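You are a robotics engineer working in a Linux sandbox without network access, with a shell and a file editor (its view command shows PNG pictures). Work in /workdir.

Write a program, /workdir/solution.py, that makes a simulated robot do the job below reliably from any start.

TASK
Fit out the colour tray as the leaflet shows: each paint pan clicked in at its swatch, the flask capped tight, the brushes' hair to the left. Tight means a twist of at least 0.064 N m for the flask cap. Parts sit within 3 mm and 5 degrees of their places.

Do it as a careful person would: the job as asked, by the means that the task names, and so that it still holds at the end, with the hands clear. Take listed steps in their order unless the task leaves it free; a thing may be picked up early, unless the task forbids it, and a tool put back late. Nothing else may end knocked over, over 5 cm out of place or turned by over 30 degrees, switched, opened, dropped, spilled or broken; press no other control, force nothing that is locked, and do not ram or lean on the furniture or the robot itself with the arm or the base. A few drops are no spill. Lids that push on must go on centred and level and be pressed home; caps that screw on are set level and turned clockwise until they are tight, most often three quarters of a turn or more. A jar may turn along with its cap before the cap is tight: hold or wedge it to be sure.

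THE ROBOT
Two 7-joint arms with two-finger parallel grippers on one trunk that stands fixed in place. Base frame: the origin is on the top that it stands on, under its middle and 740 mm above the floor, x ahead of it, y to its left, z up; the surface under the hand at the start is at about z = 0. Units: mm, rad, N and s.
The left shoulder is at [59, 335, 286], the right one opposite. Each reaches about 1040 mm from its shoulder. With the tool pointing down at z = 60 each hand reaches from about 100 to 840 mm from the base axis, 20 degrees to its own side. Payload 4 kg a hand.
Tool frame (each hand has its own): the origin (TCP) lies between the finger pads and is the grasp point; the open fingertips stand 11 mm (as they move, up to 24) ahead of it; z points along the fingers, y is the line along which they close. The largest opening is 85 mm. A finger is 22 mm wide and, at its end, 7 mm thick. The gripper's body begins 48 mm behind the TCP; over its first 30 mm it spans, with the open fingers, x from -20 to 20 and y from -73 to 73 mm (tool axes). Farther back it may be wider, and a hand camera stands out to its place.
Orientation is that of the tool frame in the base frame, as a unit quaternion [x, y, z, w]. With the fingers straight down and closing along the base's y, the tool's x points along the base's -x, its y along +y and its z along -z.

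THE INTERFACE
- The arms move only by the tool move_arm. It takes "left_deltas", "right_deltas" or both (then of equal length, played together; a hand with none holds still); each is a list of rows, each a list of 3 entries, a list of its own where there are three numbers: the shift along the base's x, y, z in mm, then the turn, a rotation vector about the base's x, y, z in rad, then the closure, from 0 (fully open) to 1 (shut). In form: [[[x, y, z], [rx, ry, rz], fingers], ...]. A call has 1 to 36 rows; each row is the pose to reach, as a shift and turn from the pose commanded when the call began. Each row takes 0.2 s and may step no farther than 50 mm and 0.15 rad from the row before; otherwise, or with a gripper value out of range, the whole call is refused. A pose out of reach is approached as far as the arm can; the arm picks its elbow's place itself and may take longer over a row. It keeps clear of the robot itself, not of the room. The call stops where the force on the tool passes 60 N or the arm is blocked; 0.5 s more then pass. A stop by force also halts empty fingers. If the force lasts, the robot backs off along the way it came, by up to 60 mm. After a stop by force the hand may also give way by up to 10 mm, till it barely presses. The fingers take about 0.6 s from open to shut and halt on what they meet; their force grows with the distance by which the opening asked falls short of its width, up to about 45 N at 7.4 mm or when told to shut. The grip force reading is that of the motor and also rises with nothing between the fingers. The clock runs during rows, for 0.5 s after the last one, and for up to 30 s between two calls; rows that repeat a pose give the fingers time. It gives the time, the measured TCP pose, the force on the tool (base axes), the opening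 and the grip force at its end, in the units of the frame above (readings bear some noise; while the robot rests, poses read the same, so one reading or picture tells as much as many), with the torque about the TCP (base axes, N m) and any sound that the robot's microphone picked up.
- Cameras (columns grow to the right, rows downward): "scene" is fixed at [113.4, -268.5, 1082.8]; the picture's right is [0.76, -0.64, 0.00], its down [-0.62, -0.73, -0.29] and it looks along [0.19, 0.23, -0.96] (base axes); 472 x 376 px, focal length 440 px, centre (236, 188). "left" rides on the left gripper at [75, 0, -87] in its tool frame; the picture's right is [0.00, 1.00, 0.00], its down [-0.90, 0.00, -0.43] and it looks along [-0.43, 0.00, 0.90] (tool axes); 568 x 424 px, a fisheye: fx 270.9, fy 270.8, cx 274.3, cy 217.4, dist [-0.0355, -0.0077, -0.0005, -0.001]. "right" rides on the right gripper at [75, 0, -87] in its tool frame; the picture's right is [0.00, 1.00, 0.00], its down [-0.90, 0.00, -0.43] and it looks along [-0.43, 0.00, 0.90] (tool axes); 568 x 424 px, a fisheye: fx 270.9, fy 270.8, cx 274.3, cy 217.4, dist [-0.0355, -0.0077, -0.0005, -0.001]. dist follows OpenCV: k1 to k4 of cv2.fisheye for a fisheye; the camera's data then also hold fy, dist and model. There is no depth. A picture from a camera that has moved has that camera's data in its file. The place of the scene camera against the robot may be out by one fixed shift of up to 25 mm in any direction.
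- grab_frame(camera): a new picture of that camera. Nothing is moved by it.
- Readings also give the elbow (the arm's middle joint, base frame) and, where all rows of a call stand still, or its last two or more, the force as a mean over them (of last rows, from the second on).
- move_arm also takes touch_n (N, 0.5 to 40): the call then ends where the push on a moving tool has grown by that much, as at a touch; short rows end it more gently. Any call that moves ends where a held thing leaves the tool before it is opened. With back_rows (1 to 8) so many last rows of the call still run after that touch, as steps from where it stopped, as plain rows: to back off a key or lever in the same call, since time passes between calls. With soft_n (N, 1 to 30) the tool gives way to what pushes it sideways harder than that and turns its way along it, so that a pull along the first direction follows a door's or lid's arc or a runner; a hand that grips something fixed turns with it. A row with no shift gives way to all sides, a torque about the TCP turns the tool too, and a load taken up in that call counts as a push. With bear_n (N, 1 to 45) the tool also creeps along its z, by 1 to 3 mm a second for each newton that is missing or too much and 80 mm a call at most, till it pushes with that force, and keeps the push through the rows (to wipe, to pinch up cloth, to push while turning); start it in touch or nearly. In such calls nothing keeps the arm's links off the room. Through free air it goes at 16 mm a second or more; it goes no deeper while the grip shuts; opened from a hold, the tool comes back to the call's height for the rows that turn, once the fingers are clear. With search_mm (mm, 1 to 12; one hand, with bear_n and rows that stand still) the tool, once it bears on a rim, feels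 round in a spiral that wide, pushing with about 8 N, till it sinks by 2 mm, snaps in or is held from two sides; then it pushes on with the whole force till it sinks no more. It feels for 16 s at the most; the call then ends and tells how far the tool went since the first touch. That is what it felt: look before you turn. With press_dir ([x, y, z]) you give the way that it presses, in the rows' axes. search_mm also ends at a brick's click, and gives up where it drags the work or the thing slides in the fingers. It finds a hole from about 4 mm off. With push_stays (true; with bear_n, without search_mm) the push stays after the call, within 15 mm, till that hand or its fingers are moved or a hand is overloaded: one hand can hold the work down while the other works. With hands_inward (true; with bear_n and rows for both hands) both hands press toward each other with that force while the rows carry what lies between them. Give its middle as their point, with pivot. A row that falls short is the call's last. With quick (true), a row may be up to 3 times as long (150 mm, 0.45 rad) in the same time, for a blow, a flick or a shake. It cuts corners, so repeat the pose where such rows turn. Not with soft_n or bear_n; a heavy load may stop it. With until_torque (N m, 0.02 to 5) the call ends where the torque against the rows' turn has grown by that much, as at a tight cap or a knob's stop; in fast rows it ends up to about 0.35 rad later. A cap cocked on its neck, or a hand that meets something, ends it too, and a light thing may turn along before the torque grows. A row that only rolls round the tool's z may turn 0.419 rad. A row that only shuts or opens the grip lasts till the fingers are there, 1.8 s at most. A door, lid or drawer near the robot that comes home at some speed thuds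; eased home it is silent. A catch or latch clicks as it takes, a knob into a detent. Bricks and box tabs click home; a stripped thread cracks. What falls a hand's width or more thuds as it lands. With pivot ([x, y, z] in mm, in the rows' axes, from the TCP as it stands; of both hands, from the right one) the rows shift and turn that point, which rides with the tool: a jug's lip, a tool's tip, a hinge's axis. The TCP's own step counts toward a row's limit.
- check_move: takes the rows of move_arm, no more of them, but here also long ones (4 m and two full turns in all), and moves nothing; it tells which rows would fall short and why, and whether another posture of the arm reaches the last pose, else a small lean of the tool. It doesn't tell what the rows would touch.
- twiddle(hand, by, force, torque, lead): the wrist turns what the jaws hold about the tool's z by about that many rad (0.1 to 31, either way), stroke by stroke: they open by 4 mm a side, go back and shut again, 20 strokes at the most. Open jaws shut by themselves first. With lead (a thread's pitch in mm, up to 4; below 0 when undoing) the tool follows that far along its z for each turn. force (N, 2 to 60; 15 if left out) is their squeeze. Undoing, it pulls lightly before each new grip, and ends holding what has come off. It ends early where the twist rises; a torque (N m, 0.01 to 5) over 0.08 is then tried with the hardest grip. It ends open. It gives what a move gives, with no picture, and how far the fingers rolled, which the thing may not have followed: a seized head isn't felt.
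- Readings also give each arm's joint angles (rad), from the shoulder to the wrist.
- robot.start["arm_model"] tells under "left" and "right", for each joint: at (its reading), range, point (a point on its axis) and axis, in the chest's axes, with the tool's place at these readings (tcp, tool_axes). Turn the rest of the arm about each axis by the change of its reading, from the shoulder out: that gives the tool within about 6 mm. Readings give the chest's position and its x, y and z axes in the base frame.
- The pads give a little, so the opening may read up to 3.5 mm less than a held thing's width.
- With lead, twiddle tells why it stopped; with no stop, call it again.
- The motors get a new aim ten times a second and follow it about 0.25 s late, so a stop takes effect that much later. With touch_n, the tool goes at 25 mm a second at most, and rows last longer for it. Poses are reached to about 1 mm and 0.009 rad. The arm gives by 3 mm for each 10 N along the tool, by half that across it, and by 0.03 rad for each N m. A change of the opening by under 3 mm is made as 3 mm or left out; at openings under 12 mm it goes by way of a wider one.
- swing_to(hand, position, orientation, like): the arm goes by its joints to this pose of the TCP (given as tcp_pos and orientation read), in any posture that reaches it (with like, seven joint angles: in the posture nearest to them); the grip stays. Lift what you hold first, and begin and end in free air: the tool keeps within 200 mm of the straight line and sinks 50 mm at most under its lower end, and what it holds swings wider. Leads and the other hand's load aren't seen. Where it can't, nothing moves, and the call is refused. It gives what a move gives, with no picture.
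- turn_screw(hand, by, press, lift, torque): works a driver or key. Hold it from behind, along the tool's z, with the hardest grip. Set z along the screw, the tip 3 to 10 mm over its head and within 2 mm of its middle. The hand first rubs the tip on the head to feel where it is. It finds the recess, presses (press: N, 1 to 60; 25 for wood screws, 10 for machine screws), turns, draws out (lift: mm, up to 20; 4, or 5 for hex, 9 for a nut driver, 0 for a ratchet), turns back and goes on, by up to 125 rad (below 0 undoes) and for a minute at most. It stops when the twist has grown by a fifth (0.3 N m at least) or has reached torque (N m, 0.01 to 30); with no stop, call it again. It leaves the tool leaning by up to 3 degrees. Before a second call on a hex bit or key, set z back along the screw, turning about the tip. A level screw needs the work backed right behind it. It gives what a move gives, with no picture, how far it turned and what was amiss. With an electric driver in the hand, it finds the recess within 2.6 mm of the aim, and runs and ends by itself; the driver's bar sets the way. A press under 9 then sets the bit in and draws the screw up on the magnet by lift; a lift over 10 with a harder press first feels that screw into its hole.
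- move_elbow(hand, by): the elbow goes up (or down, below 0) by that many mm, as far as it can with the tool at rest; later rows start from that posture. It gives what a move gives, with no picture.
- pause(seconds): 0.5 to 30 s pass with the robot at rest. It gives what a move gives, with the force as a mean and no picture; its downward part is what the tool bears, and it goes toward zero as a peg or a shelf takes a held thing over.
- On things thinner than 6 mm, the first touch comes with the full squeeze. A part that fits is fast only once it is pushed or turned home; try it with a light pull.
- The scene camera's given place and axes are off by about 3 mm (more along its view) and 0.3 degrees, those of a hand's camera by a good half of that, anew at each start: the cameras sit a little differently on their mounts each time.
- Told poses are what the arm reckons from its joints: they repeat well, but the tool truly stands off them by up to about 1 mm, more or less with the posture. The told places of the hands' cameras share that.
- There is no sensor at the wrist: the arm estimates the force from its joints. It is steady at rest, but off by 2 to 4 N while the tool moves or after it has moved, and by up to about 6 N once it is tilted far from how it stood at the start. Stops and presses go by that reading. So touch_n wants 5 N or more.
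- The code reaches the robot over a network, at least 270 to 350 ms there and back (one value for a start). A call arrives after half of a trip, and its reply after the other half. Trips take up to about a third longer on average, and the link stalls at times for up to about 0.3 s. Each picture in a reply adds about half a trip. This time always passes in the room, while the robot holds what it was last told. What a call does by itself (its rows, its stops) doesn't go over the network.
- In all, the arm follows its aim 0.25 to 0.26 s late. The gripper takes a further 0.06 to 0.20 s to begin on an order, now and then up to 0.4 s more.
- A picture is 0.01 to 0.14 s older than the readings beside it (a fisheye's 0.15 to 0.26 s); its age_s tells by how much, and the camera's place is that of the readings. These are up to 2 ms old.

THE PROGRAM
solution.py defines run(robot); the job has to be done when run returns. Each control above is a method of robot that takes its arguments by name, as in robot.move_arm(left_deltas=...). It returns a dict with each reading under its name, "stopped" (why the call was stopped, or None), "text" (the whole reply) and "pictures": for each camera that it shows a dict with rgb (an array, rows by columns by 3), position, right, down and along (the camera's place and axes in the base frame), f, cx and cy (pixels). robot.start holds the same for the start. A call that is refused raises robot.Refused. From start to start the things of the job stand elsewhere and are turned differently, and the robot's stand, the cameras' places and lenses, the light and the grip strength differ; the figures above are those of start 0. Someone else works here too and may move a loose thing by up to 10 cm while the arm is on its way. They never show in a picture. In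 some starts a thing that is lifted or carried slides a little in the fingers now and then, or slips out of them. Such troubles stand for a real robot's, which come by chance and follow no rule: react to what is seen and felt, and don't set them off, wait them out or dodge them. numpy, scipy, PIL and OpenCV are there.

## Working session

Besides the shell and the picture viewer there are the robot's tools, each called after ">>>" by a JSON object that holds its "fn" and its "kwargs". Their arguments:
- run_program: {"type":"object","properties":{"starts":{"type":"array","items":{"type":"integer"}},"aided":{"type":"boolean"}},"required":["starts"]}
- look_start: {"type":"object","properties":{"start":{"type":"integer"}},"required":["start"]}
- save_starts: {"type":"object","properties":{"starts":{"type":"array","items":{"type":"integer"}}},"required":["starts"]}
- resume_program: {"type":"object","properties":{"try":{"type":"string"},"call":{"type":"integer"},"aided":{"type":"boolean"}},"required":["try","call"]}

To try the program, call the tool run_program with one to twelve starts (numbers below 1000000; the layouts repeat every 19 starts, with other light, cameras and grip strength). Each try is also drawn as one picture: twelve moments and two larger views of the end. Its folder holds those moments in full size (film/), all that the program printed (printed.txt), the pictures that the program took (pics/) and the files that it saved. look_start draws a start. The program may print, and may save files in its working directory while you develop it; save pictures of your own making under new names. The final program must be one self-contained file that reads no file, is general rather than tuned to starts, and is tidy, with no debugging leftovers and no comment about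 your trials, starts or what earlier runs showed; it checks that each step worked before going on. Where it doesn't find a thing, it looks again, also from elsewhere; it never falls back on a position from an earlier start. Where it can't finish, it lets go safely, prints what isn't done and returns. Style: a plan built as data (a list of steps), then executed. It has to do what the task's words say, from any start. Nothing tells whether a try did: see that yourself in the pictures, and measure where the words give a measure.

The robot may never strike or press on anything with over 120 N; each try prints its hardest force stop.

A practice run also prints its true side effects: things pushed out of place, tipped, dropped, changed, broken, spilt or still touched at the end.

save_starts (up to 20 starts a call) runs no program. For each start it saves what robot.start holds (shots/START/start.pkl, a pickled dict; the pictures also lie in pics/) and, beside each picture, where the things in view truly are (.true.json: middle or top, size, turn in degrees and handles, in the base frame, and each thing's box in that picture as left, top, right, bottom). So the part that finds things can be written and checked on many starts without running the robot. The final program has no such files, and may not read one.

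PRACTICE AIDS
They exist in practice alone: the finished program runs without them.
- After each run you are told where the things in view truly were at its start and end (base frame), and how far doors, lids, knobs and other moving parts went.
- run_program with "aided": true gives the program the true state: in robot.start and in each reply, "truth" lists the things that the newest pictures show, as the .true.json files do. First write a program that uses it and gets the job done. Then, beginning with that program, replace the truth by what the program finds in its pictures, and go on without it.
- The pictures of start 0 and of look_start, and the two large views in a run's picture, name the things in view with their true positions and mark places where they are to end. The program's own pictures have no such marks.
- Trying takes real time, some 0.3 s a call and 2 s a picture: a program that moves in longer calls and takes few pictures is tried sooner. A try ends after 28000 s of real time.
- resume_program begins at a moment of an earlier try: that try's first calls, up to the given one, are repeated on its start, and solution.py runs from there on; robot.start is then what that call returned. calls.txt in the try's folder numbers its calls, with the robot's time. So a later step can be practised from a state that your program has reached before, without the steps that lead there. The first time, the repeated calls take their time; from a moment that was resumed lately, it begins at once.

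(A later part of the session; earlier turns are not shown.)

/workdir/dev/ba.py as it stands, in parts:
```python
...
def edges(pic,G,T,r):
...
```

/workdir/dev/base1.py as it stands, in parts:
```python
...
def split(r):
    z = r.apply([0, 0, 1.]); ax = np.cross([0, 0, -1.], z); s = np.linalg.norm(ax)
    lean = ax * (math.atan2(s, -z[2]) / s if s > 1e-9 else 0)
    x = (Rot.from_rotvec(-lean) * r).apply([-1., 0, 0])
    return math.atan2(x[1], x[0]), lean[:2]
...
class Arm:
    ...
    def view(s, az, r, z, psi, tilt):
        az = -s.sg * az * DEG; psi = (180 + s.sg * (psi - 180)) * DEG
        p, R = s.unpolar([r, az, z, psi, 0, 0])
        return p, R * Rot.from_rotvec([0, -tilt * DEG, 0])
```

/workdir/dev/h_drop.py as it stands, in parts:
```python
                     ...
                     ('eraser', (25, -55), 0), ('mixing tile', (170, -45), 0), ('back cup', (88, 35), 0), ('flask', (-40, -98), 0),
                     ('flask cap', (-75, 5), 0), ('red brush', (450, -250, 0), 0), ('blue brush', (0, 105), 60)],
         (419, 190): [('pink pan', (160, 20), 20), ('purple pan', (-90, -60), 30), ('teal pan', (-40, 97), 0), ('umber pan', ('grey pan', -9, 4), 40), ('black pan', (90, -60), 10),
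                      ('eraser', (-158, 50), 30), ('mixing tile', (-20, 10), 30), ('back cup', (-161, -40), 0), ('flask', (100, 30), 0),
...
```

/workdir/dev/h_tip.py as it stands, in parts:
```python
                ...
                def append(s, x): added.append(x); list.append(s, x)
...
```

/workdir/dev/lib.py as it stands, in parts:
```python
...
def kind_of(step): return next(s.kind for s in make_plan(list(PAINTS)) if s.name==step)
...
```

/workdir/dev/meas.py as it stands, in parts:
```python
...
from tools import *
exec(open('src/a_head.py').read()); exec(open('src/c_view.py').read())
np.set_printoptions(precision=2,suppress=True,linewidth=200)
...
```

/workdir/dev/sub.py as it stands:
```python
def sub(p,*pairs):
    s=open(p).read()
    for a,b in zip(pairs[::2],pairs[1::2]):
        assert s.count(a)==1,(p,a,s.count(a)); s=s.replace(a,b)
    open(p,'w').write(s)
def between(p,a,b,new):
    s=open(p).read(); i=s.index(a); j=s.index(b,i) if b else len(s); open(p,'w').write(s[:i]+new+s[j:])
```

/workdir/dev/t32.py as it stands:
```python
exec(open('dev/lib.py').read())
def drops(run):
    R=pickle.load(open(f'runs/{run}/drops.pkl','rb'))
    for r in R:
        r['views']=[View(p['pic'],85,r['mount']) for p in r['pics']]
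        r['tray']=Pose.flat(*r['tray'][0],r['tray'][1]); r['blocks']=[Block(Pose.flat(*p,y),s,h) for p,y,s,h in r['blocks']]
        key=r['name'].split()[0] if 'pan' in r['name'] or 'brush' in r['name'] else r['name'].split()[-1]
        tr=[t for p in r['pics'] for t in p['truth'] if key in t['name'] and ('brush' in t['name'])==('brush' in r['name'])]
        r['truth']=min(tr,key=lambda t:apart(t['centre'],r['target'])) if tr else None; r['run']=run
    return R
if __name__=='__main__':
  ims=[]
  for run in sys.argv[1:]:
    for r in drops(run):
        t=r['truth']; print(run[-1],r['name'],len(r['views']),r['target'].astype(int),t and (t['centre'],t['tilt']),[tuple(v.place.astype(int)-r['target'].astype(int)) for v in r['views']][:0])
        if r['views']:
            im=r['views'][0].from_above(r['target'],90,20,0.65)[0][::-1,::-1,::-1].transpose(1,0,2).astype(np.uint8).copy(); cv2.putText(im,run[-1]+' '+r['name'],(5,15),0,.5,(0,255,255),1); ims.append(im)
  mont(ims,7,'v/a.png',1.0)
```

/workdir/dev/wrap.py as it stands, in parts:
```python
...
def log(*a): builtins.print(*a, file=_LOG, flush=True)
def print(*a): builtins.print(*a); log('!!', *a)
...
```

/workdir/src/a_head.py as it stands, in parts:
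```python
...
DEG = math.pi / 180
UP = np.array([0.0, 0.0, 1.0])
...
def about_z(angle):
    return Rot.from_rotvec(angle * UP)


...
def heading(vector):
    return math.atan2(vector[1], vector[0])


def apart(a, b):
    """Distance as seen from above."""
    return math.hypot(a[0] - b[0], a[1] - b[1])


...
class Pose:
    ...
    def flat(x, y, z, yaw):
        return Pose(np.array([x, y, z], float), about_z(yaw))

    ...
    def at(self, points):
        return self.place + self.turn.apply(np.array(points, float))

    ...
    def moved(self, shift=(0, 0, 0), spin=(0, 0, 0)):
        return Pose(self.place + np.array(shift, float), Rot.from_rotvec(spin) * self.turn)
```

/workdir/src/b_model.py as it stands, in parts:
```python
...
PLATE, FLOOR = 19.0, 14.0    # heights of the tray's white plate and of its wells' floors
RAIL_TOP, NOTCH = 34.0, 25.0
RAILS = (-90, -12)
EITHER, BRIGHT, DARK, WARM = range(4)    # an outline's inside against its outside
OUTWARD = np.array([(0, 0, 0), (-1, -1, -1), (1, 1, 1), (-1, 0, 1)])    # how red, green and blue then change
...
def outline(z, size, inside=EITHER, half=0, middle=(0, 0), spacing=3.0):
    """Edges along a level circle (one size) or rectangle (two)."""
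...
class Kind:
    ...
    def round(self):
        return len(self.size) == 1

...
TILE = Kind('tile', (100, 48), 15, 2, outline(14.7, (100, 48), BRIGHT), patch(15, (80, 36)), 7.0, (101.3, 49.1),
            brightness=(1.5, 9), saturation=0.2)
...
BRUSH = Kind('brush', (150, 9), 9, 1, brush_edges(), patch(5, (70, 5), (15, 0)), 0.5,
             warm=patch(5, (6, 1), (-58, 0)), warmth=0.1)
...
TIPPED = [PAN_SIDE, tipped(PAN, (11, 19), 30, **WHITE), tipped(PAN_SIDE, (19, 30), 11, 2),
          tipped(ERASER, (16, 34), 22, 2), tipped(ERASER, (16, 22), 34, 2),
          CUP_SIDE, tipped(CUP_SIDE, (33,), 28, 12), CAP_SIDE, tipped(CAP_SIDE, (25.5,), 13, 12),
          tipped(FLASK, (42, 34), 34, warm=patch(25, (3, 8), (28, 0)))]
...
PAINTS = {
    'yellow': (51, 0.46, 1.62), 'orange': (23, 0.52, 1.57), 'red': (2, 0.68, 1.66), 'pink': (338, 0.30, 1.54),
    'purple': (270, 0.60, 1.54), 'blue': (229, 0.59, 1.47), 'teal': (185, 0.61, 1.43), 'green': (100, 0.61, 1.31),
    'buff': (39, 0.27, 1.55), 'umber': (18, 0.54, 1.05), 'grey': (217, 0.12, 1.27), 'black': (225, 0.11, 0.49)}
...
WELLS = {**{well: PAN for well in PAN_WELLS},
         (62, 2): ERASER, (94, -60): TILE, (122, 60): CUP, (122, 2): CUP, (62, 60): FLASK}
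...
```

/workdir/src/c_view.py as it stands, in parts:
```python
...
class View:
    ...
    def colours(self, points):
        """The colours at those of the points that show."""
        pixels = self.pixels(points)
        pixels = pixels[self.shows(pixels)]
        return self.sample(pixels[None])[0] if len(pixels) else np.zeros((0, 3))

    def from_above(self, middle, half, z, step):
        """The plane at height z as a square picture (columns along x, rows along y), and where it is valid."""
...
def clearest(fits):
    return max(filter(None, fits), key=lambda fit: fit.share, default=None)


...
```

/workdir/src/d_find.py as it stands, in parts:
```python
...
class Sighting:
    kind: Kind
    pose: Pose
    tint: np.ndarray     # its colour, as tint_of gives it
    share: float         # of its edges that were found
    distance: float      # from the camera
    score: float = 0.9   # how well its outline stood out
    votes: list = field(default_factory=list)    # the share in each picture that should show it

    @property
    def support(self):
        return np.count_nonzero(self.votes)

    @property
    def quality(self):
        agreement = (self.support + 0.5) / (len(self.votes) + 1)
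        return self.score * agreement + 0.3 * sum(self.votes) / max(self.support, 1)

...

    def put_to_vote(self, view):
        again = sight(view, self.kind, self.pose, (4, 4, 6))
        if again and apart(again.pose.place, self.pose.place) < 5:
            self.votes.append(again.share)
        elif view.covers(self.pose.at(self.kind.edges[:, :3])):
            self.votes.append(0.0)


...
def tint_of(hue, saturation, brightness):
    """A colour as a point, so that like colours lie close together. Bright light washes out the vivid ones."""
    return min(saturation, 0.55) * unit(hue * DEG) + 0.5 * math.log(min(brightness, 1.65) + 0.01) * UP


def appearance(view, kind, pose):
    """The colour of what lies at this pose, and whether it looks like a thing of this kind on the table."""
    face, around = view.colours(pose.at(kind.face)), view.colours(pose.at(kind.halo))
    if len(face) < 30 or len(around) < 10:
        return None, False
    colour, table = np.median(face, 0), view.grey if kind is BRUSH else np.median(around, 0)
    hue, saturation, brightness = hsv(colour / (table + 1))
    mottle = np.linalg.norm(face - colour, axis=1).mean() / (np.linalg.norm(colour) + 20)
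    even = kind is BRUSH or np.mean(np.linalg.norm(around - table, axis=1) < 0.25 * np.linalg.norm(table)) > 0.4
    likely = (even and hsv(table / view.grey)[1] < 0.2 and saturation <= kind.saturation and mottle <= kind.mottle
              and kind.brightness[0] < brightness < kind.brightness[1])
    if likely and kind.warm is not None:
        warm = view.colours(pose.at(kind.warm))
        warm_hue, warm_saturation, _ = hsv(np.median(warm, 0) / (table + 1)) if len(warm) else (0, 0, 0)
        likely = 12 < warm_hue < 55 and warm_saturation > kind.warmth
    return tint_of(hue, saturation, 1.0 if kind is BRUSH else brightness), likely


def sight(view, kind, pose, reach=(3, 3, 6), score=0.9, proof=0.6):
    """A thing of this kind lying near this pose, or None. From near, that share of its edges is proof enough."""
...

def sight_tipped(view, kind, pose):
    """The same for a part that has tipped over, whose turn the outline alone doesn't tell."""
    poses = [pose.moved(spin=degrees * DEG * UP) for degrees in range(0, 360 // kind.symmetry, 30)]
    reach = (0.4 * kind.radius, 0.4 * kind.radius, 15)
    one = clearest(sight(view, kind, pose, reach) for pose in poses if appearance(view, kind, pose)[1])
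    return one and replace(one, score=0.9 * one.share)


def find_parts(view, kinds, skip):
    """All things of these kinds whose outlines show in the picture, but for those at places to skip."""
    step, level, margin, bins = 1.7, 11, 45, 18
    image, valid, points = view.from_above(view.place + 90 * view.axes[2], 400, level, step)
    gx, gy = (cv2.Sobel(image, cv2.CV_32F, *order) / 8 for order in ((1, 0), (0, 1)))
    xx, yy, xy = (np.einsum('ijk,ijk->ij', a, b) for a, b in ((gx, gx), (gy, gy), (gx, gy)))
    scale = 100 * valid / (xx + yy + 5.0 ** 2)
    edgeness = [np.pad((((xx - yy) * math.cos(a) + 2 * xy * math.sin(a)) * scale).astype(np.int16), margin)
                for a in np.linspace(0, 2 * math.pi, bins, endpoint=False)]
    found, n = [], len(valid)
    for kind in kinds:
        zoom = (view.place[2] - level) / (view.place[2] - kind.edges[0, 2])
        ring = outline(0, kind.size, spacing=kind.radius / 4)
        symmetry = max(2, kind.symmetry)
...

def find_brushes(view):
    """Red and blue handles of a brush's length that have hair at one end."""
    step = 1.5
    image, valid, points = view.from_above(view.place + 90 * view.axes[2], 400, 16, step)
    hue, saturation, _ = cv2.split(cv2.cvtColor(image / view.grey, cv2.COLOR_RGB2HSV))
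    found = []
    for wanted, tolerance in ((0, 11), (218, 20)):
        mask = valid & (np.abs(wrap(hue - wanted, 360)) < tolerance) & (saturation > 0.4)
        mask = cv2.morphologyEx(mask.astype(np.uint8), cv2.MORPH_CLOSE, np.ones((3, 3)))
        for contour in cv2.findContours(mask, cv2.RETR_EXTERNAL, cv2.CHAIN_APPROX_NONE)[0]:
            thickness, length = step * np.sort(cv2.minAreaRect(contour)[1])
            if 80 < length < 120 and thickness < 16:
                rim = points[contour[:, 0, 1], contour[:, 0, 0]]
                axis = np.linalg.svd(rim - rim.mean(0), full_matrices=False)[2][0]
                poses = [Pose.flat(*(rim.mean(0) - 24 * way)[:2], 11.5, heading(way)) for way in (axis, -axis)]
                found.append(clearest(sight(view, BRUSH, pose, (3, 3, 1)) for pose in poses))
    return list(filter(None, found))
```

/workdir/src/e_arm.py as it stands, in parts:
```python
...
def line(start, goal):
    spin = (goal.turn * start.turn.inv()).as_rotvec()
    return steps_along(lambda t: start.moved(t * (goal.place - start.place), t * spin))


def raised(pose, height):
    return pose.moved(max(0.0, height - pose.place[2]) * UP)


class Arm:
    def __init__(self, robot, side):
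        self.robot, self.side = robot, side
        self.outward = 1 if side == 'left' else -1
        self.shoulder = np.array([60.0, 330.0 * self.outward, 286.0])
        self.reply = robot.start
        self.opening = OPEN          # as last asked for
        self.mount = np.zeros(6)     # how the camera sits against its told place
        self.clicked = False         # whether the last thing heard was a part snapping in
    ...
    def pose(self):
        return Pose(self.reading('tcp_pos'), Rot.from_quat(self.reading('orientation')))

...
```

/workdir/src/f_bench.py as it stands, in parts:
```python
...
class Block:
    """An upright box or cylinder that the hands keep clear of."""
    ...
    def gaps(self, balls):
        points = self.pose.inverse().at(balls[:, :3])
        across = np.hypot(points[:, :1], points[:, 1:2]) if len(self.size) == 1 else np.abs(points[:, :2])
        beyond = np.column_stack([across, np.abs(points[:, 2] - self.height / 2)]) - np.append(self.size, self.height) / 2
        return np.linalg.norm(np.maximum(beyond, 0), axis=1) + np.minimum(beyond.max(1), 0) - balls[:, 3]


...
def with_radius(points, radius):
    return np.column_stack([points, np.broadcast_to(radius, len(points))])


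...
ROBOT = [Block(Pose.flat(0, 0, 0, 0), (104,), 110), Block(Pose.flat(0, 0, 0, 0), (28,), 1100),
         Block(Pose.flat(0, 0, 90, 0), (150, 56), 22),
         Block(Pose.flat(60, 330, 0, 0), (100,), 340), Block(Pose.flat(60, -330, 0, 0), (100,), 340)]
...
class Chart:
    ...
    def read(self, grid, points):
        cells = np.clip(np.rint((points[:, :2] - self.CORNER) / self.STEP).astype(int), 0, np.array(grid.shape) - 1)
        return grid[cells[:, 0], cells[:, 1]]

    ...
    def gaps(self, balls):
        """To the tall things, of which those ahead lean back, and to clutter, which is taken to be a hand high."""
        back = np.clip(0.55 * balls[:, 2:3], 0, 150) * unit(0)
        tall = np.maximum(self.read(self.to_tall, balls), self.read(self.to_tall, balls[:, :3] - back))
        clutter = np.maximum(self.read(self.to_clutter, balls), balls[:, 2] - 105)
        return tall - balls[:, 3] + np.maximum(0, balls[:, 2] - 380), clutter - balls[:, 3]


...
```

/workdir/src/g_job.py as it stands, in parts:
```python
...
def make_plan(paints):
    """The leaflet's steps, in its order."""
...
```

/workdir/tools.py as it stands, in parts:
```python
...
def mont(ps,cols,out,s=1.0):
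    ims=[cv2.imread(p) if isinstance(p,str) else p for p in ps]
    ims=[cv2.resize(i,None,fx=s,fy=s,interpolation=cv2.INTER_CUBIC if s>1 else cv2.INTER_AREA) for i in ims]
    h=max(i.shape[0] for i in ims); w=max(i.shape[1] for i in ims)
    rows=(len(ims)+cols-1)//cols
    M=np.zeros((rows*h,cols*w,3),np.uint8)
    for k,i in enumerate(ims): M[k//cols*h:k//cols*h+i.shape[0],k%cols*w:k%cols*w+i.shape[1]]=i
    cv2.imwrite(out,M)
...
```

View /workdir/v/a.png

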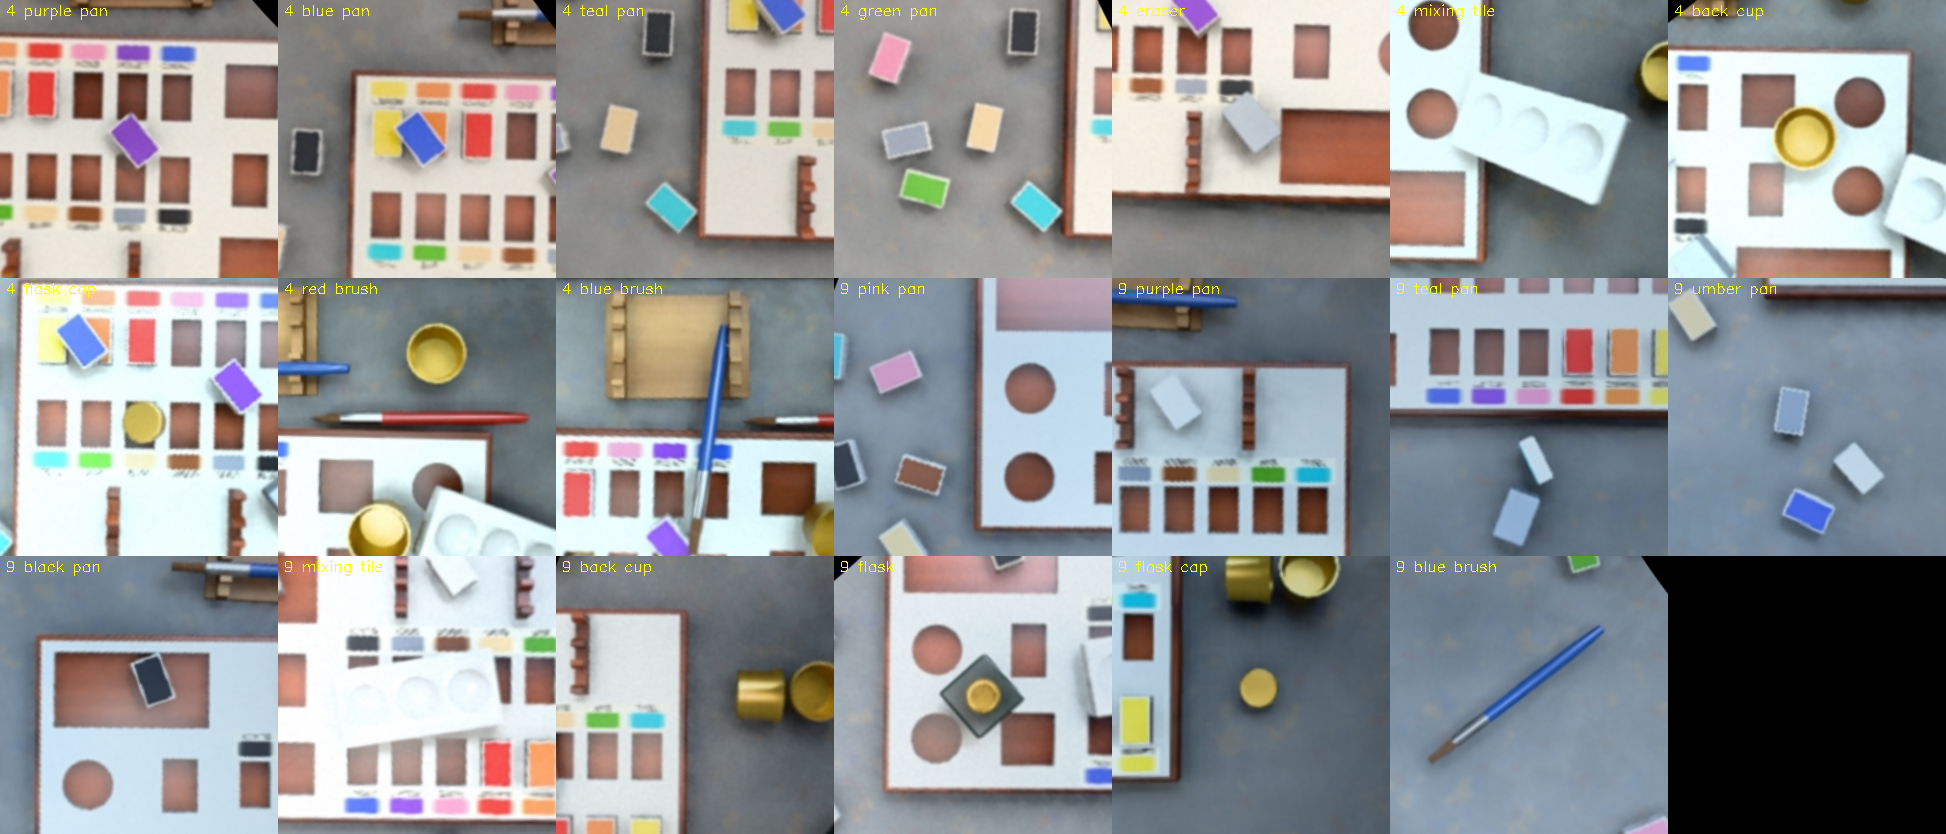

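```bash
cd /workdir && sed -i "s/^if __name__=='__main__':/if 't32' in sys.argv[0]:/" dev/t32.py && sed -i "1d" dev/t33.py && timeout 500 python dev/t33.py 020_start4 020_start9
```

```text
(no output)
```

View /workdir/v/a.png

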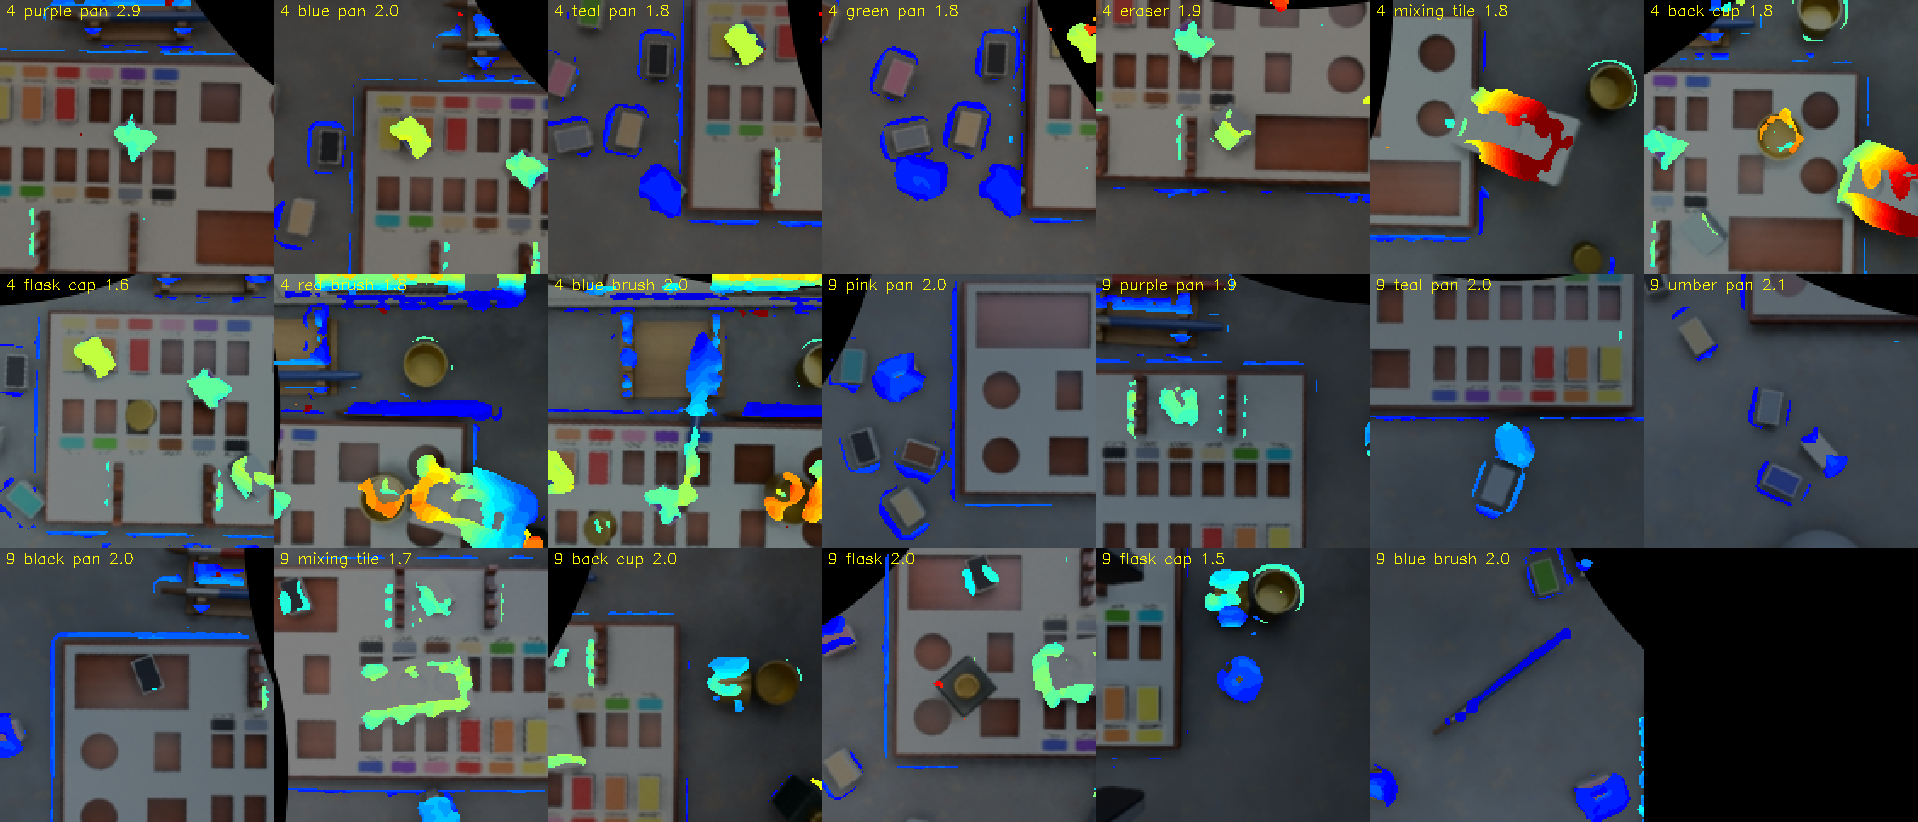

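```bash
cd /workdir && cat > dev/t34.py <<'E'
exec(open('dev/t32.py').read())
cv2.setNumThreads(1)
def blur(a,s): return cv2.GaussianBlur(a.astype(np.float32),(0,0),s)
ims=[]
for run,name in (('020_start4','flask cap'),('020_start9','flask'),('020_start9','black pan'),('020_start9','umber pan')):
    r=[r for r in drops(run) if r['name']==name][0]
    z={'flask cap':32,'flask':61,'black pan':25,'umber pan':11}[name]
    for v in r['views']:
        im,valid,_=v.from_above(r['target'],50,z,0.5); im=(im*(0.3+0.7*valid[...,None]))[::-1,::-1,::-1].transpose(1,0,2).astype(np.uint8).copy()
        cv2.line(im,(100,0),(100,200),(0,255,0),1); cv2.line(im,(0,100),(200,100),(0,255,0),1); cv2.putText(im,str((v.place-r['target']).astype(int)),(3,12),0,.4,(255,0,255),1); ims.append(im)
mont(ims,5,'v/a.png',1.2)
E
python dev/t34.py
```

```text
(no output)
```

View /workdir/v/a.png

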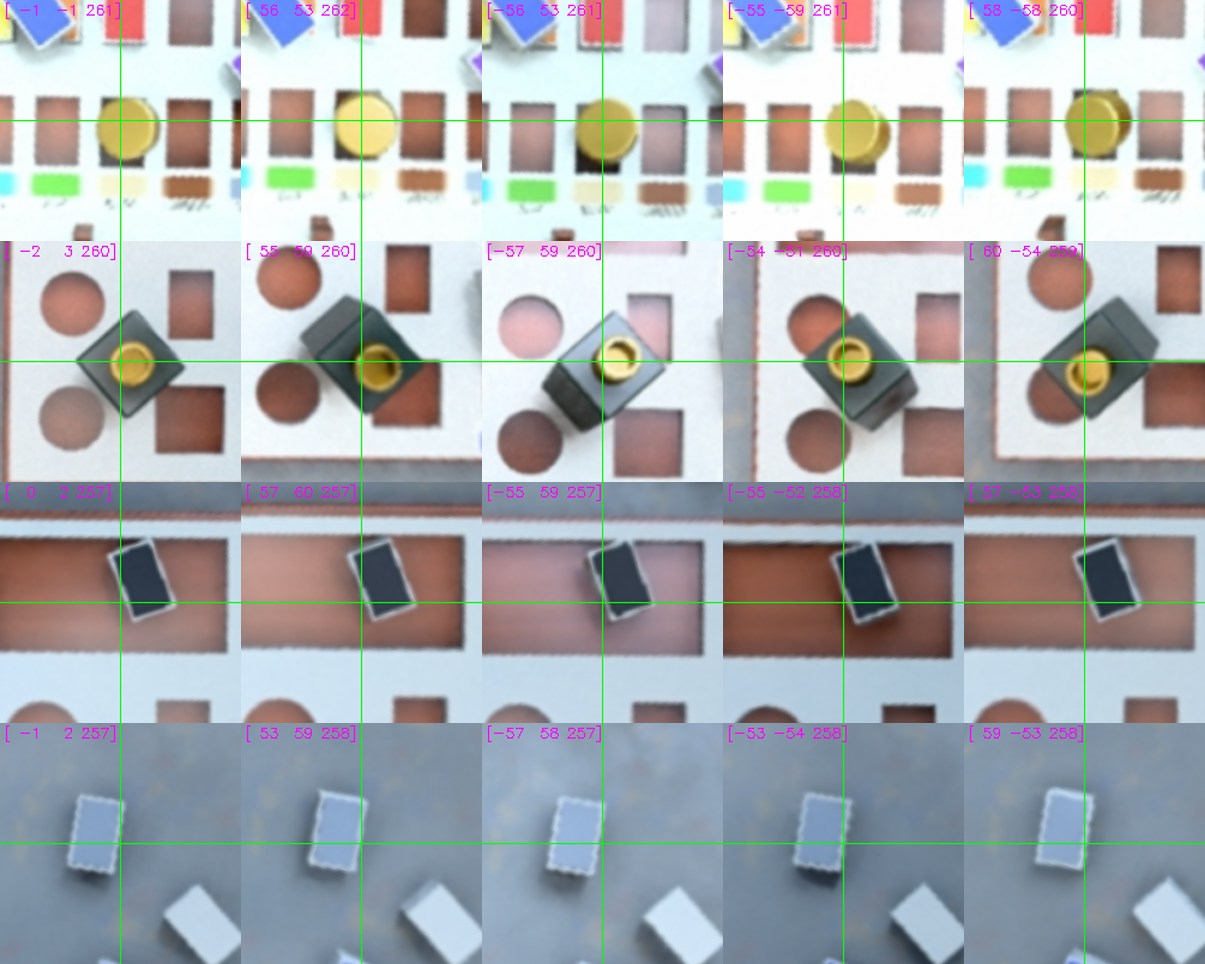

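```bash
cd /workdir && cat > dev/t35.py <<'E'
exec(open('dev/t32.py').read())
cv2.setNumThreads(1)
WAYS=18
def edge_vectors(image,valid):
    gx, gy = (cv2.Sobel(image, cv2.CV_32F, *order) / 8 for order in ((1, 0), (0, 1)))
    xx, yy, xy = (np.einsum('ijk,ijk->ij', a, b) for a, b in ((gx, gx), (gy, gy), (gx, gy)))
    return np.array([xx-yy,2*xy])*(100*valid/(xx+yy+25))
def search(views,middle,kinds,blocks,half=130):
    step,rise=1.7,3.0; levels=np.arange(3,76,rise); stack=[]
    for z in levels:
        cuts=[v.from_above(middle,half,z,step) for v in views]
        stack.append(sum(edge_vectors(*c[:2]) for c in cuts)/np.maximum(4,sum(c[1] for c in cuts)))
    points=cuts[0][2]; known=np.zeros(points.shape[:2])
    for b in blocks:
        near=b.gaps(with_radius(points.reshape(-1,3)*[1,1,0]+b.pose.place[2]*UP,2)).reshape(known.shape)<0
        known=np.maximum(known,near*(b.pose.place[2]+b.height))
    V=np.moveaxis(stack,1,0)*(levels[:,None,None]>known+3); m=np.array([9,34,34])
    E=[np.pad((V[0]*math.cos(a)+V[1]*math.sin(a)).astype(np.int16),np.c_[m,m]) for a in np.linspace(0,2*math.pi,WAYS,endpoint=False)]
    Z,n=V.shape[1:3]; found=[]
    for kind in kinds:
        size=(100,8) if kind is BRUSH else kind.size; radius=np.linalg.norm(size)/2
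        ring=outline(0,size,spacing=radius/4); symmetry=max(2,kind.symmetry)
        yaws=[0] if kind.round else np.linspace(0,2*math.pi/symmetry,int(2*radius/symmetry),False)
        tilts=[np.linspace(-24,24,2*k+1)*(k>0) for k in (int(size[0]/24),int(size[-1]/24))]
        best=np.zeros((Z,n,n),np.int16); arg=np.zeros((Z,n,n),np.int16); H=list(itertools.product(yaws,*tilts))
        for h,(yaw,pitch,roll) in enumerate(H):
            R=Rot.from_euler('ZYX',[yaw,pitch*DEG,roll*DEG])
            cells=np.rint(R.apply(ring[:,:3])[:,::-1]/[rise,step,step]).astype(int)+m
            ways=np.rint((np.arctan2(ring[:,4],ring[:,3])+yaw)/math.pi*WAYS).astype(int)%WAYS
            s=np.full((Z,n,n),-int(len(ring)*0.2*math.hypot(pitch,roll)),np.int16)
            for (a,b,c),w in zip(cells,ways): s+=E[w][a:a+Z,b:b+n,c:c+n]
            arg[s>best]=h; np.maximum(best,s,out=best)
        top=best.max(0)
        for r,c in np.argwhere((top>=cv2.dilate(top,np.ones((13,13))))&(top>25*len(ring))):
            k=best[:,r,c].argmax(); found.append((top[r,c]/len(ring),kind,np.array([*points[r,c,:2],levels[k]]),H[arg[k,r,c]]))
    return sorted(found,key=lambda f:-f[0])
if 't35' in sys.argv[0]:
  for run in sys.argv[1:]:
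    earlier=[]
    for r in drops(run):
        k=kind_of(r['name']); t=time.process_time()
        F=search(r['views'],r['target'],[k]+[x for x in TIPPED if x.upright is k],r['blocks']+ROBOT+earlier); t=time.process_time()-t
        tr=r['truth']; b=F[0]; junk=[f for f in F if apart(f[2],b[2])>k.radius+8]
        print(run[-1],'%-11s'%r['name'],'%.0fs'%t,tr and (tr['centre'],tr['yaw'],tr['tilt']),'| best %.0f'%b[0],b[1].size,b[1].height,b[2].round(),np.round([b[3][0]/DEG,*b[3][1:]]),'| next',[(int(f[0]),f[1].size) for f in F[1:] if apart(f[2],b[2])<k.radius+8][:1],'junk',[(int(f[0]),f[1].size,tuple(map(int,f[2]))) for f in junk[:1]],flush=True)
        earlier.append(Block(Pose.flat(*b[2][:2],0,b[3][0]),tuple(s+6 for s in b[1].size),b[2][2]+(25 if k is TILE else 4)))
E
(timeout 550 python dev/t35.py 020_start4 > v/o1.txt & timeout 550 python dev/t35.py 020_start9 > v/o2.txt; wait); cat v/o1.txt v/o2.txt | sed -e 's/\.0\([],)]\)/\1/g' -e 's/  */ /g'
```

```text
4 purple pan 3s ([373, -127, 25], -51, 0) | best 81 (11, 19) 30 [ 430. -155. 24.] [ 0. -0. -0.] | next [(59, (19, 30))] junk [(80, (11, 19), (432, -70, 24))]
4 blue pan 2s ([400, -30, 31], -53, 0) | best 81 (11, 19) 30 [ 431. -125. 24.] [ 0. -0. -0.] | next [(59, (11, 30))] junk [(79, (11, 19), (431, -69, 24))]
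4 teal pan 2s ([272, 38, 6], -41, 0) | best 88 (19, 30) 11 [274. 38. 9.] [138. -0. 0.] | next [(88, (19, 30))] junk [(78, (11, 19), (328, -36, 24))]
4 green pan 2s ([284, 114, 6], -15, 0) | best 80 (11, 19) 30 [327. -35. 24.] [ 0. -0. -0.] | next [(74, (19, 30))] junk [(76, (11, 19), (327, -6, 24))]
4 eraser 2s ([299, -163, 27], 129, 0) | best 76 (22, 34) 16 [ 347. -202. 24.] [90. -0. 0.] | next [(53, (16, 34))] junk [(73, (22, 34), (346, -98, 24))]
9 pink pan 3s ([351, 117, 6], -158, 0) | best 88 (19, 30) 11 [351. 118. 9.] [21. -0. 0.] | next [(87, (19, 30))] junk [(74, (19, 30), (361, 160, 15))]
9 purple pan 3s ([408, -139, 25], -55, 180) | best 81 (11, 19) 30 [362. -83. 24.] [ 0. -0. -0.] | next [(73, (19, 30))] junk [(80, (11, 19), (359, -197, 24))]
9 teal pan 2s ([214, -140, 10], 111, 90) | best 88 (11, 30) 19 [ 213. -140. 18.] [120. -0. 0.] | next [(68, (11, 19))] junk [(81, (11, 19), (254, -166, 24))]
9 umber pan 3s None | best 80 (19, 30) 11 [128. -1. 6.] [127. -0. 0.] | next [(80, (19, 30))] junk [(69, (19, 30), (100, 33, 15))]
9 black pan 2s None | best 73 (11, 19) 30 [ 363. -109. 24.] [ 0. -0. -0.] | next [(71, (19, 30))] junk [(72, (19, 30), (287, -80, 24))]Traceback (most recent call last):
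  File "/workdir/dev/t35.py", line 42, in <module>
    F=search(r['views'],r['target'],[k]+[x for x in TIPPED if x.upright is k],r['blocks']+ROBOT+earlier); t=time.process_time()-t
  File "/workdir/dev/t35.py", line 31, in search
    for (a,b,c),w in zip(cells,ways): s+=E[w][a:a+Z,b:b+n,c:c+n]
                                      ^^^^^^^^^^^^^^^^^^^^^^^^^^
ValueError: operands could not be broadcast together with shapes (25,154,154) (24,154,154) (25,154,154) 
Traceback (most recent call last):
  File "/workdir/dev/t35.py", line 42, in <module>
    F=search(r['views'],r['target'],[k]+[x for x in TIPPED if x.upright is k],r['blocks']+ROBOT+earlier); t=time.process_time()-t
  File "/workdir/dev/t35.py", line 31, in search
    for (a,b,c),w in zip(cells,ways): s+=E[w][a:a+Z,b:b+n,c:c+n]
                                      ^^^^^^^^^^^^^^^^^^^^^^^^^^
ValueError: operands could not be broadcast together with shapes (25,154,154) (24,154,154) (25,154,154) 
```

```bash
cd /workdir && python - <<'E'
exec(open('dev/sub.py').read())
sub('src/d_find.py',"""    colour, table = np.median(face, 0), view.grey if kind is BRUSH else np.median(around, 0)
""","""    aloft = kind is BRUSH or pose.place[2] > 0
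    colour, table = np.median(face, 0), view.grey if aloft else np.median(around, 0)
""","    even = kind is BRUSH or np.mean(","    even = aloft or np.mean(")
sub('dev/t35.py',"m=np.array([9,34,34])","m=np.array([11,34,34])","        top=best.max(0)\n","""        best[levels[:,None,None]<known+kind.height-7]=0
        top=best.max(0)
""","""found.append((top[r,c]/len(ring),kind,np.array([*points[r,c,:2],levels[k]]),H[arg[k,r,c]]))
""","""h=H[arg[k,r,c]]; R=Rot.from_euler('ZYX',[h[0],h[1]*DEG,h[2]*DEG]); centre=np.array([*points[r,c,:2],levels[k]])
            if any(kind.size==w.size and apart(centre,tray.at([*well,0]))<5 for well,w in WELLS.items()): continue
            ok=0
            for way in range(1 if kind.symmetry>1 else 2):
                pose=Pose(centre,R*about_z(way*math.pi))*Pose.flat(*(-25*(kind is BRUSH),0),-kind.height+4*(kind is BRUSH),0); pose.place[2]=max(pose.place[2],0.1)
                looks=[appearance(v,kind,pose) for v in views]; good=[t for t,l in looks if l]
                if len(good)>ok: ok=len(good); tint=np.median(good,0)
            if ok<2: continue
            off=np.linalg.norm(tint-tint_of(*colour)) if colour and not kind.turned else 0
            found.append((top[r,c]/len(ring)-50*math.tanh(8*off**2)-3*(len(views)-ok),kind,centre,h))
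""","def search(views,middle,kinds,blocks,half=130):\n","""def search(views,middle,kinds,blocks,tray,colour,half=130):
    for v in views:
        c=v.colours(tray.at(outline(0,(376,254),spacing=10)[:,:3]))
        if len(c)>20: v.grey=np.median(c,0)+1
""","r['blocks']+ROBOT+earlier)","r['blocks']+ROBOT+earlier,r['tray'],next(s.colour for s in make_plan(list(PAINTS)) if s.name==r['name']))",
"        tr=r['truth']; b=F[0];","        if not F: print(r['name'],'NONE'); continue\n        tr=r['truth']; b=F[0];")
E
(timeout 550 python dev/t35.py 020_start4 > v/o1.txt & timeout 550 python dev/t35.py 020_start9 > v/o2.txt; wait); cat v/o1.txt v/o2.txt | sed -e 's/\.0\([],)]\)/\1/g' -e 's/  */ /g'
```

```text
4 purple pan 5s ([373, -127, 25], -51, 0) | best 69 (19, 30) 11 [ 374. -128. 27.] [127. -0. 0.] | next [(30, (11, 19))] junk [(46, (11, 30), (260, -247, 33))]
4 blue pan 5s ([400, -30, 31], -53, 0) | best 76 (19, 30) 11 [402. -32. 33.] [127. -0. 0.] | next [(28, (11, 30))] junk [(41, (11, 30), (410, 2, 33))]
4 teal pan 4s ([272, 38, 6], -41, 0) | best 87 (19, 30) 11 [274. 38. 9.] [138. -0. 0.] | next [] junk [(41, (11, 30), (402, 7, 33))]
4 green pan 3s ([284, 114, 6], -15, 0) | best 76 (19, 30) 11 [287. 113. 12.] [159. -0. 0.] | next [(-19, (19, 30))] junk [(41, (19, 30), (269, 0, 24))]
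4 eraser 3s ([299, -163, 27], 129, 0) | best 65 (22, 34) 16 [ 301. -165. 33.] [126. -0. 0.] | next [(50, (16, 34))] junk [(40, (22, 34), (394, -203, 30))]
4 mixing tile 30s ([333, -327, 49], 70, 28) | best 58 (100, 48) 15 [ 333. -327. 51.] [72. 24. 0.] | next [(35, (100, 48))] junk [(36, (100, 48), (380, -275, 27))]
4 back cup 5s ([381, -227, 33], 100, 0) | best 90 (33,) 28 [ 381. -228. 45.] [0. 0. 0.] | next [(86, (37.5,))] junk [(40, (37.5,), (479, -258, 51))]
4 flask cap 3s None | best 82 (25.5,) 13 [351. -70. 27.] [0. 0. 0.] | next [(81, (25.5,))] junk [(44, (13, 25.5), (458, -110, 75))]
4 red brush 7s ([449, -250, 5], -90, 10) | best 78 (150, 9) 9 [ 449. -276. 6.] [90. 0. -0.] | next [(32, (150, 9))] junk [(9, (150, 9), (481, -167, 24))]
4 blue brush 7s ([442, -151, 23], -8, 62) | best 55 (150, 9) 9 [ 439. -150. 24.] [173. -12. -0.] | next [(54, (150, 9))] junk [(-24, (150, 9), (388, -54, 33))]
9 pink pan 3s ([351, 117, 6], -158, 0) | best 87 (19, 30) 11 [351. 118. 9.] [21. -0. 0.] | next [(-14, (19, 30))] junk [(44, (19, 30), (308, -30, 24))]
9 purple pan 3s ([408, -139, 25], -55, 180) | best 73 (19, 30) 11 [ 408. -139. 30.] [127. -0. 0.] | next [(38, (11, 30))] junk [(47, (11, 30), (286, -181, 33))]
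9 teal pan 3s ([214, -140, 10], 111, 90) | best 88 (11, 30) 19 [ 213. -140. 18.] [120. -0. 0.] | next [(57, (11, 19))] junk [(45, (11, 30), (249, -37, 42))]
9 umber pan 3s None | best 71 (19, 30) 11 [128. -1. 6.] [127. -0. 0.] | next [(31, (19, 30))] junk [(27, (19, 30), (231, 111, 15))]
9 black pan 4s None | best 59 (19, 30) 11 [407. -14. 24.] [106. -0. 0.] | next [(19, (11, 19))] junk [(42, (11, 30), (429, 21, 33))]
9 mixing tile 25s ([326, -118, 27], -82, 0) | best 55 (100, 48) 15 [ 326. -117. 30.] [98. 0. 0.] | next [(46, (100, 48))] junk [(43, (100, 48), (275, -65, 30))]
9 back cup 4s ([377, -300, 17], -4, 84) | best 57 (37.5,) 28 [ 374. -297. 21.] [ 0. 0. -24.] | next [(54, (33,))] junk [(36, (28, 35), (290, -212, 48))]
9 flask 6s ([308, 0, 45], 41, 0) | best 63 (34, 34) 42 [309. 0. 57.] [45. 0. 0.] | next [(42, (42, 34))] junk [(25, (42, 34), (393, 17, 48))]
9 flask cap 2s None | best 94 (25.5,) 13 [ 306. -306. 12.] [0. 0. 0.] | next [(93, (25.5,))] junk [(56, (13, 25.5), (373, -295, 45))]
9 blue brush 6s ([449, 208, 5], -53, 11) | best 74 (150, 9) 9 [464. 189. 6.] [130. 0. -0.] | next [] junk [(7, (150, 9), (367, 78, 36))]
```

```bash
cd /workdir && for r in 019_start23 019_start26 020_start4 020_start9; do python - $r <<'E'
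import re,sys,numpy as np
out=[];prev={}
for l in open(f'/workdir/runs/{sys.argv[1]}/log.txt'):
    g=re.match(r'#(\d+) ([\d.]+) ([lr]) (\w+) .* q \[(.*)\]',l)
    if g:
        q=list(map(int,g[5].split())); big=abs(q[2])>75
        if big and (not prev.get(g[3]) or len(out)<0): out.append(f'#{g[1]}{g[3]} {q[:3]}')
        if not big and prev.get(g[3]): out.append(f'ok#{g[1]}')
        prev[g[3]]=big
print(sys.argv[1],' '.join(out))
E
done; grep -c move_elbow runs/020*/log.txt; sed -n 2,22p runs/020_start4/log.txt | grep " q " | sed -e 's/ w .* q / q /' | cut -c1-100
```

```text
019_start23 #3r [99, -11, 79] ok#5 #17r [99, 23, 116]
019_start26 #111l [70, 15, 101] ok#124 #137l [111, 14, 119] ok#157 #298l [160, 28, 111] ok#301 #304l [72, 12, 98] ok#323 #325l [74, 10, 96] ok#348 #455r [114, -4, 111]
020_start4 #262r [87, 38, 120]
020_start9 
runs/020_start4/log.txt:24
runs/020_start9/log.txt:4
#2 3.1 l 10  [369.6 329.3 519.8] [26.5  0.1] q [-20   3 -22  63   1 112 152]
```

```bash
cd /workdir && python - <<'E'
exec(open('dev/sub.py').read())
between('src/d_find.py',"def sight_tipped(view","def find_brushes",'''def sight_any_way(view, kind, place):
    """The same for a thing on the table whose turn is not known."""
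    poses = [Pose.flat(*place[:2], 0, degrees * DEG) for degrees in range(0, 360 // kind.symmetry, 30)]
    reach = (0.4 * kind.radius, 0.4 * kind.radius, 15)
    one = clearest(sight(view, kind, pose, reach) for pose in poses if appearance(view, kind, pose)[1])
    return one and replace(one, score=0.9 * one.share)


def edge_vectors(image, valid):
    """How clearly an edge runs through each pixel (up to 100), as a vector at twice the angle of its normal."""
    gx, gy = (cv2.Sobel(image, cv2.CV_32F, *order) / 8 for order in ((1, 0), (0, 1)))
    xx, yy, xy = (np.einsum('ijk,ijk->ij', a, b) for a, b in ((gx, gx), (gy, gy), (gx, gy)))
    return np.array([xx - yy, 2 * xy]) * (100 * valid / (xx + yy + 5.0 ** 2))


class EdgeGrid:
    """Edge vectors by level, row and column, sorted by their direction, for outlines to be laid on them."""
    WAYS = 18

    def __init__(self, vectors, margin):
        self.shape, self.margin = vectors.shape[1:], np.array(margin)
        self.edges = np.array([np.pad((vectors[0] * math.cos(a) + vectors[1] * math.sin(a)).astype(np.int16),
                                      np.column_stack([margin, margin]))
                               for a in np.linspace(0, 2 * math.pi, self.WAYS, endpoint=False)])

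    def peaks(self, size, scale, least, tilt=0.0, allowed=True):
        """Rows of score (up to 1), cell and turn where a circle or rectangle of this size lies on the edges."""
        radius, (depth, rows, columns) = np.linalg.norm(size) / 2, self.shape
        ring, symmetry = outline(0, size, spacing=radius / 4), 4 if size[0] == size[-1] else 2
        yaws = np.linspace(0, 2 * math.pi / symmetry, int(2 * radius / symmetry) if len(size) > 1 else 1, False)
        tilts = [np.arange(-n, n + 1) * tilt / max(n, 1) for n in (int(size[k] * tilt / 10) for k in (0, -1))]
        turns = Rot.from_euler('ZYX', list(itertools.product(yaws, *tilts)))
        points, normals = (np.einsum('tij,pj->tpi', turns.as_matrix(), ring[:, k:k + 3]) for k in (0, 3))
        cells = np.rint(points * scale).astype(int)[..., ::-1] + self.margin
        ways = np.rint(np.arctan2(normals[..., 1], normals[..., 0]) / math.pi * self.WAYS).astype(int) % self.WAYS
        best = np.zeros(self.shape, np.int16)
        for shape in zip(ways, cells):
            parts = (self.edges[way, a:a + depth, b:b + rows, c:c + columns] for way, (a, b, c) in zip(*shape))
            best = np.maximum(best, sum(parts))
        best *= allowed
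        top = best.max(0)
        for row, column in np.argwhere((top > 100 * least * len(ring)) & (top >= cv2.dilate(top, np.ones((13, 13))))):
            cell = best[:, row, column].argmax(), row, column
            scores = self.edges[(ways, *np.moveaxis(cells + cell, 2, 0))].mean(1) / 100
            yield scores.max(), cell, turns[scores.argmax()]


def find_parts(view, kinds, skip):
    """All things of these kinds whose outlines show on the table, but for those at places to skip."""
    step, level, found = 1.7, 11, []
    image, valid, points = view.from_above(view.place + 90 * view.axes[2], 400, level, step)
    grid = EdgeGrid(edge_vectors(image, valid)[:, None], (0, 45, 45))
    for kind in kinds:
        zoom = (view.place[2] - level) / (view.place[2] - kind.edges[0, 2])
        for score, (_, row, column), turn in grid.peaks(kind.size, min(zoom, 1.3) / step, 0.55):
            pose = Pose((view.place + (points[row, column] - view.place) / zoom) * [1, 1, 0], turn)
            if not skip(pose.place) and appearance(view, kind, pose)[1]:
                found.append(sight(view, kind, pose, score=score))
    return list(filter(None, found))


def find_fallen(views, middle, kinds, heights):
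    """Things of these kinds near a place, level or tilted, that stand out over the known heights in all the views."""
    step, rise, vectors = 1.7, 3.0, []
    levels = np.arange(rise, 76, rise)[:, None, None]
    for z in levels.ravel():
        images, valid, (points, *_) = zip(*(view.from_above(middle, 130, z, step) for view in views))
        vectors.append(sum(map(edge_vectors, images, valid)) / np.maximum(4, sum(valid)))
    known = heights(points.reshape(-1, 3)).reshape(points.shape[:2])
    grid = EdgeGrid(np.stack(vectors, 1) * (levels > known + 3), (11, 34, 34))
    for kind in kinds:
        size, top = ((100, 8), (25, 0, 5)) if kind is BRUSH else (kind.size, kind.height * UP)
        peaks = grid.peaks(size, 1 / np.array([step, step, rise]), 0.4, 24 * DEG, levels > known + kind.height - 8)
        for (score, (level, row, column), turn), way in itertools.product(peaks, (0, math.pi)):
            face = Pose(np.array([*points[row, column, :2], levels[level, 0, 0]]), turn * about_z(way))
            pose = raised(Pose(face.at(-np.array(top)), face.turn), max(known[row, column] - 3, 0.1))
            tints = [tint for tint, likely in (appearance(view, kind, pose) for view in views) if likely]
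            if len(tints) > 1:
                yield Sighting(kind, pose, np.median(tints, 0), score, 0, score - 0.03 * (len(views) - len(tints)))


''')
sub('src/d_find.py',"""    votes: list = field(default_factory=list)    # the share in each picture that should show it
""","""    votes: list = field(default_factory=list)    # the share in each picture that should show it
    rough: bool = False  # whether it is known only well enough to be moved to a better place
""","""    def put_to_vote(self, view):""",'''    def boxed(self):
        """The same as an upright box round it, to be gripped low and in its middle."""
        kind = self.kind
        sag = self.pose.turn.apply(outline(0, kind.size)[:, :3])[:, 2].max()
        foot = raised(Pose.flat(*self.pose.at(kind.height / 2 * UP)[:2], self.pose.place[2] - sag, self.pose.yaw), 0)
        height, tips = self.pose.place[2] - foot.place[2] + np.array([kind.height + sag, min(kind.tips, 4)])
        box = replace(kind, height=height, edges=outline(height, kind.size), tips=tips, turned=None)
        return replace(self, kind=box, pose=foot, rough=True)

    def put_to_vote(self, view):''',
"""                poses = [Pose.flat(*(rim.mean(0) - 24 * way)[:2], 11.5, heading(way)) for way in (axis, -axis)]
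                found.append(clearest(sight(view, BRUSH, pose, (3, 3, 1)) for pose in poses))
""","""                poses = [Pose.flat(*(rim.mean(0) - 24 * way)[:2], RACK, heading(way)) for way in (axis, -axis)]
                found.append(clearest(sight(view, BRUSH, pose, (3, 3, 1)) for pose in poses))
""")
sub('src/b_model.py',"RAIL_TOP, NOTCH = 34.0, 25.0\n","RAIL_TOP, NOTCH = 34.0, 25.0\nRACK = 11.5                  # the height at which the brushes are laid out\n")
s=open('src/e_arm.py').read(); r=s[s.index("def raised(pose"):s.index("class Arm:")]
sub('src/e_arm.py',r,"")
open('src/a_head.py','a').write("")
sub('src/a_head.py',"""Rot.from_rotvec(spin) * self.turn)


""","""Rot.from_rotvec(spin) * self.turn)


"""+r)
E
tail -12 src/a_head.py
```

```text
    def __mul__(self, other):
        return Pose(self.at(other.place), self.turn * other.turn)

    def moved(self, shift=(0, 0, 0), spin=(0, 0, 0)):
        return Pose(self.place + np.array(shift, float), Rot.from_rotvec(spin) * self.turn)


def raised(pose, height):
    return pose.moved(max(0.0, height - pose.place[2]) * UP)
```

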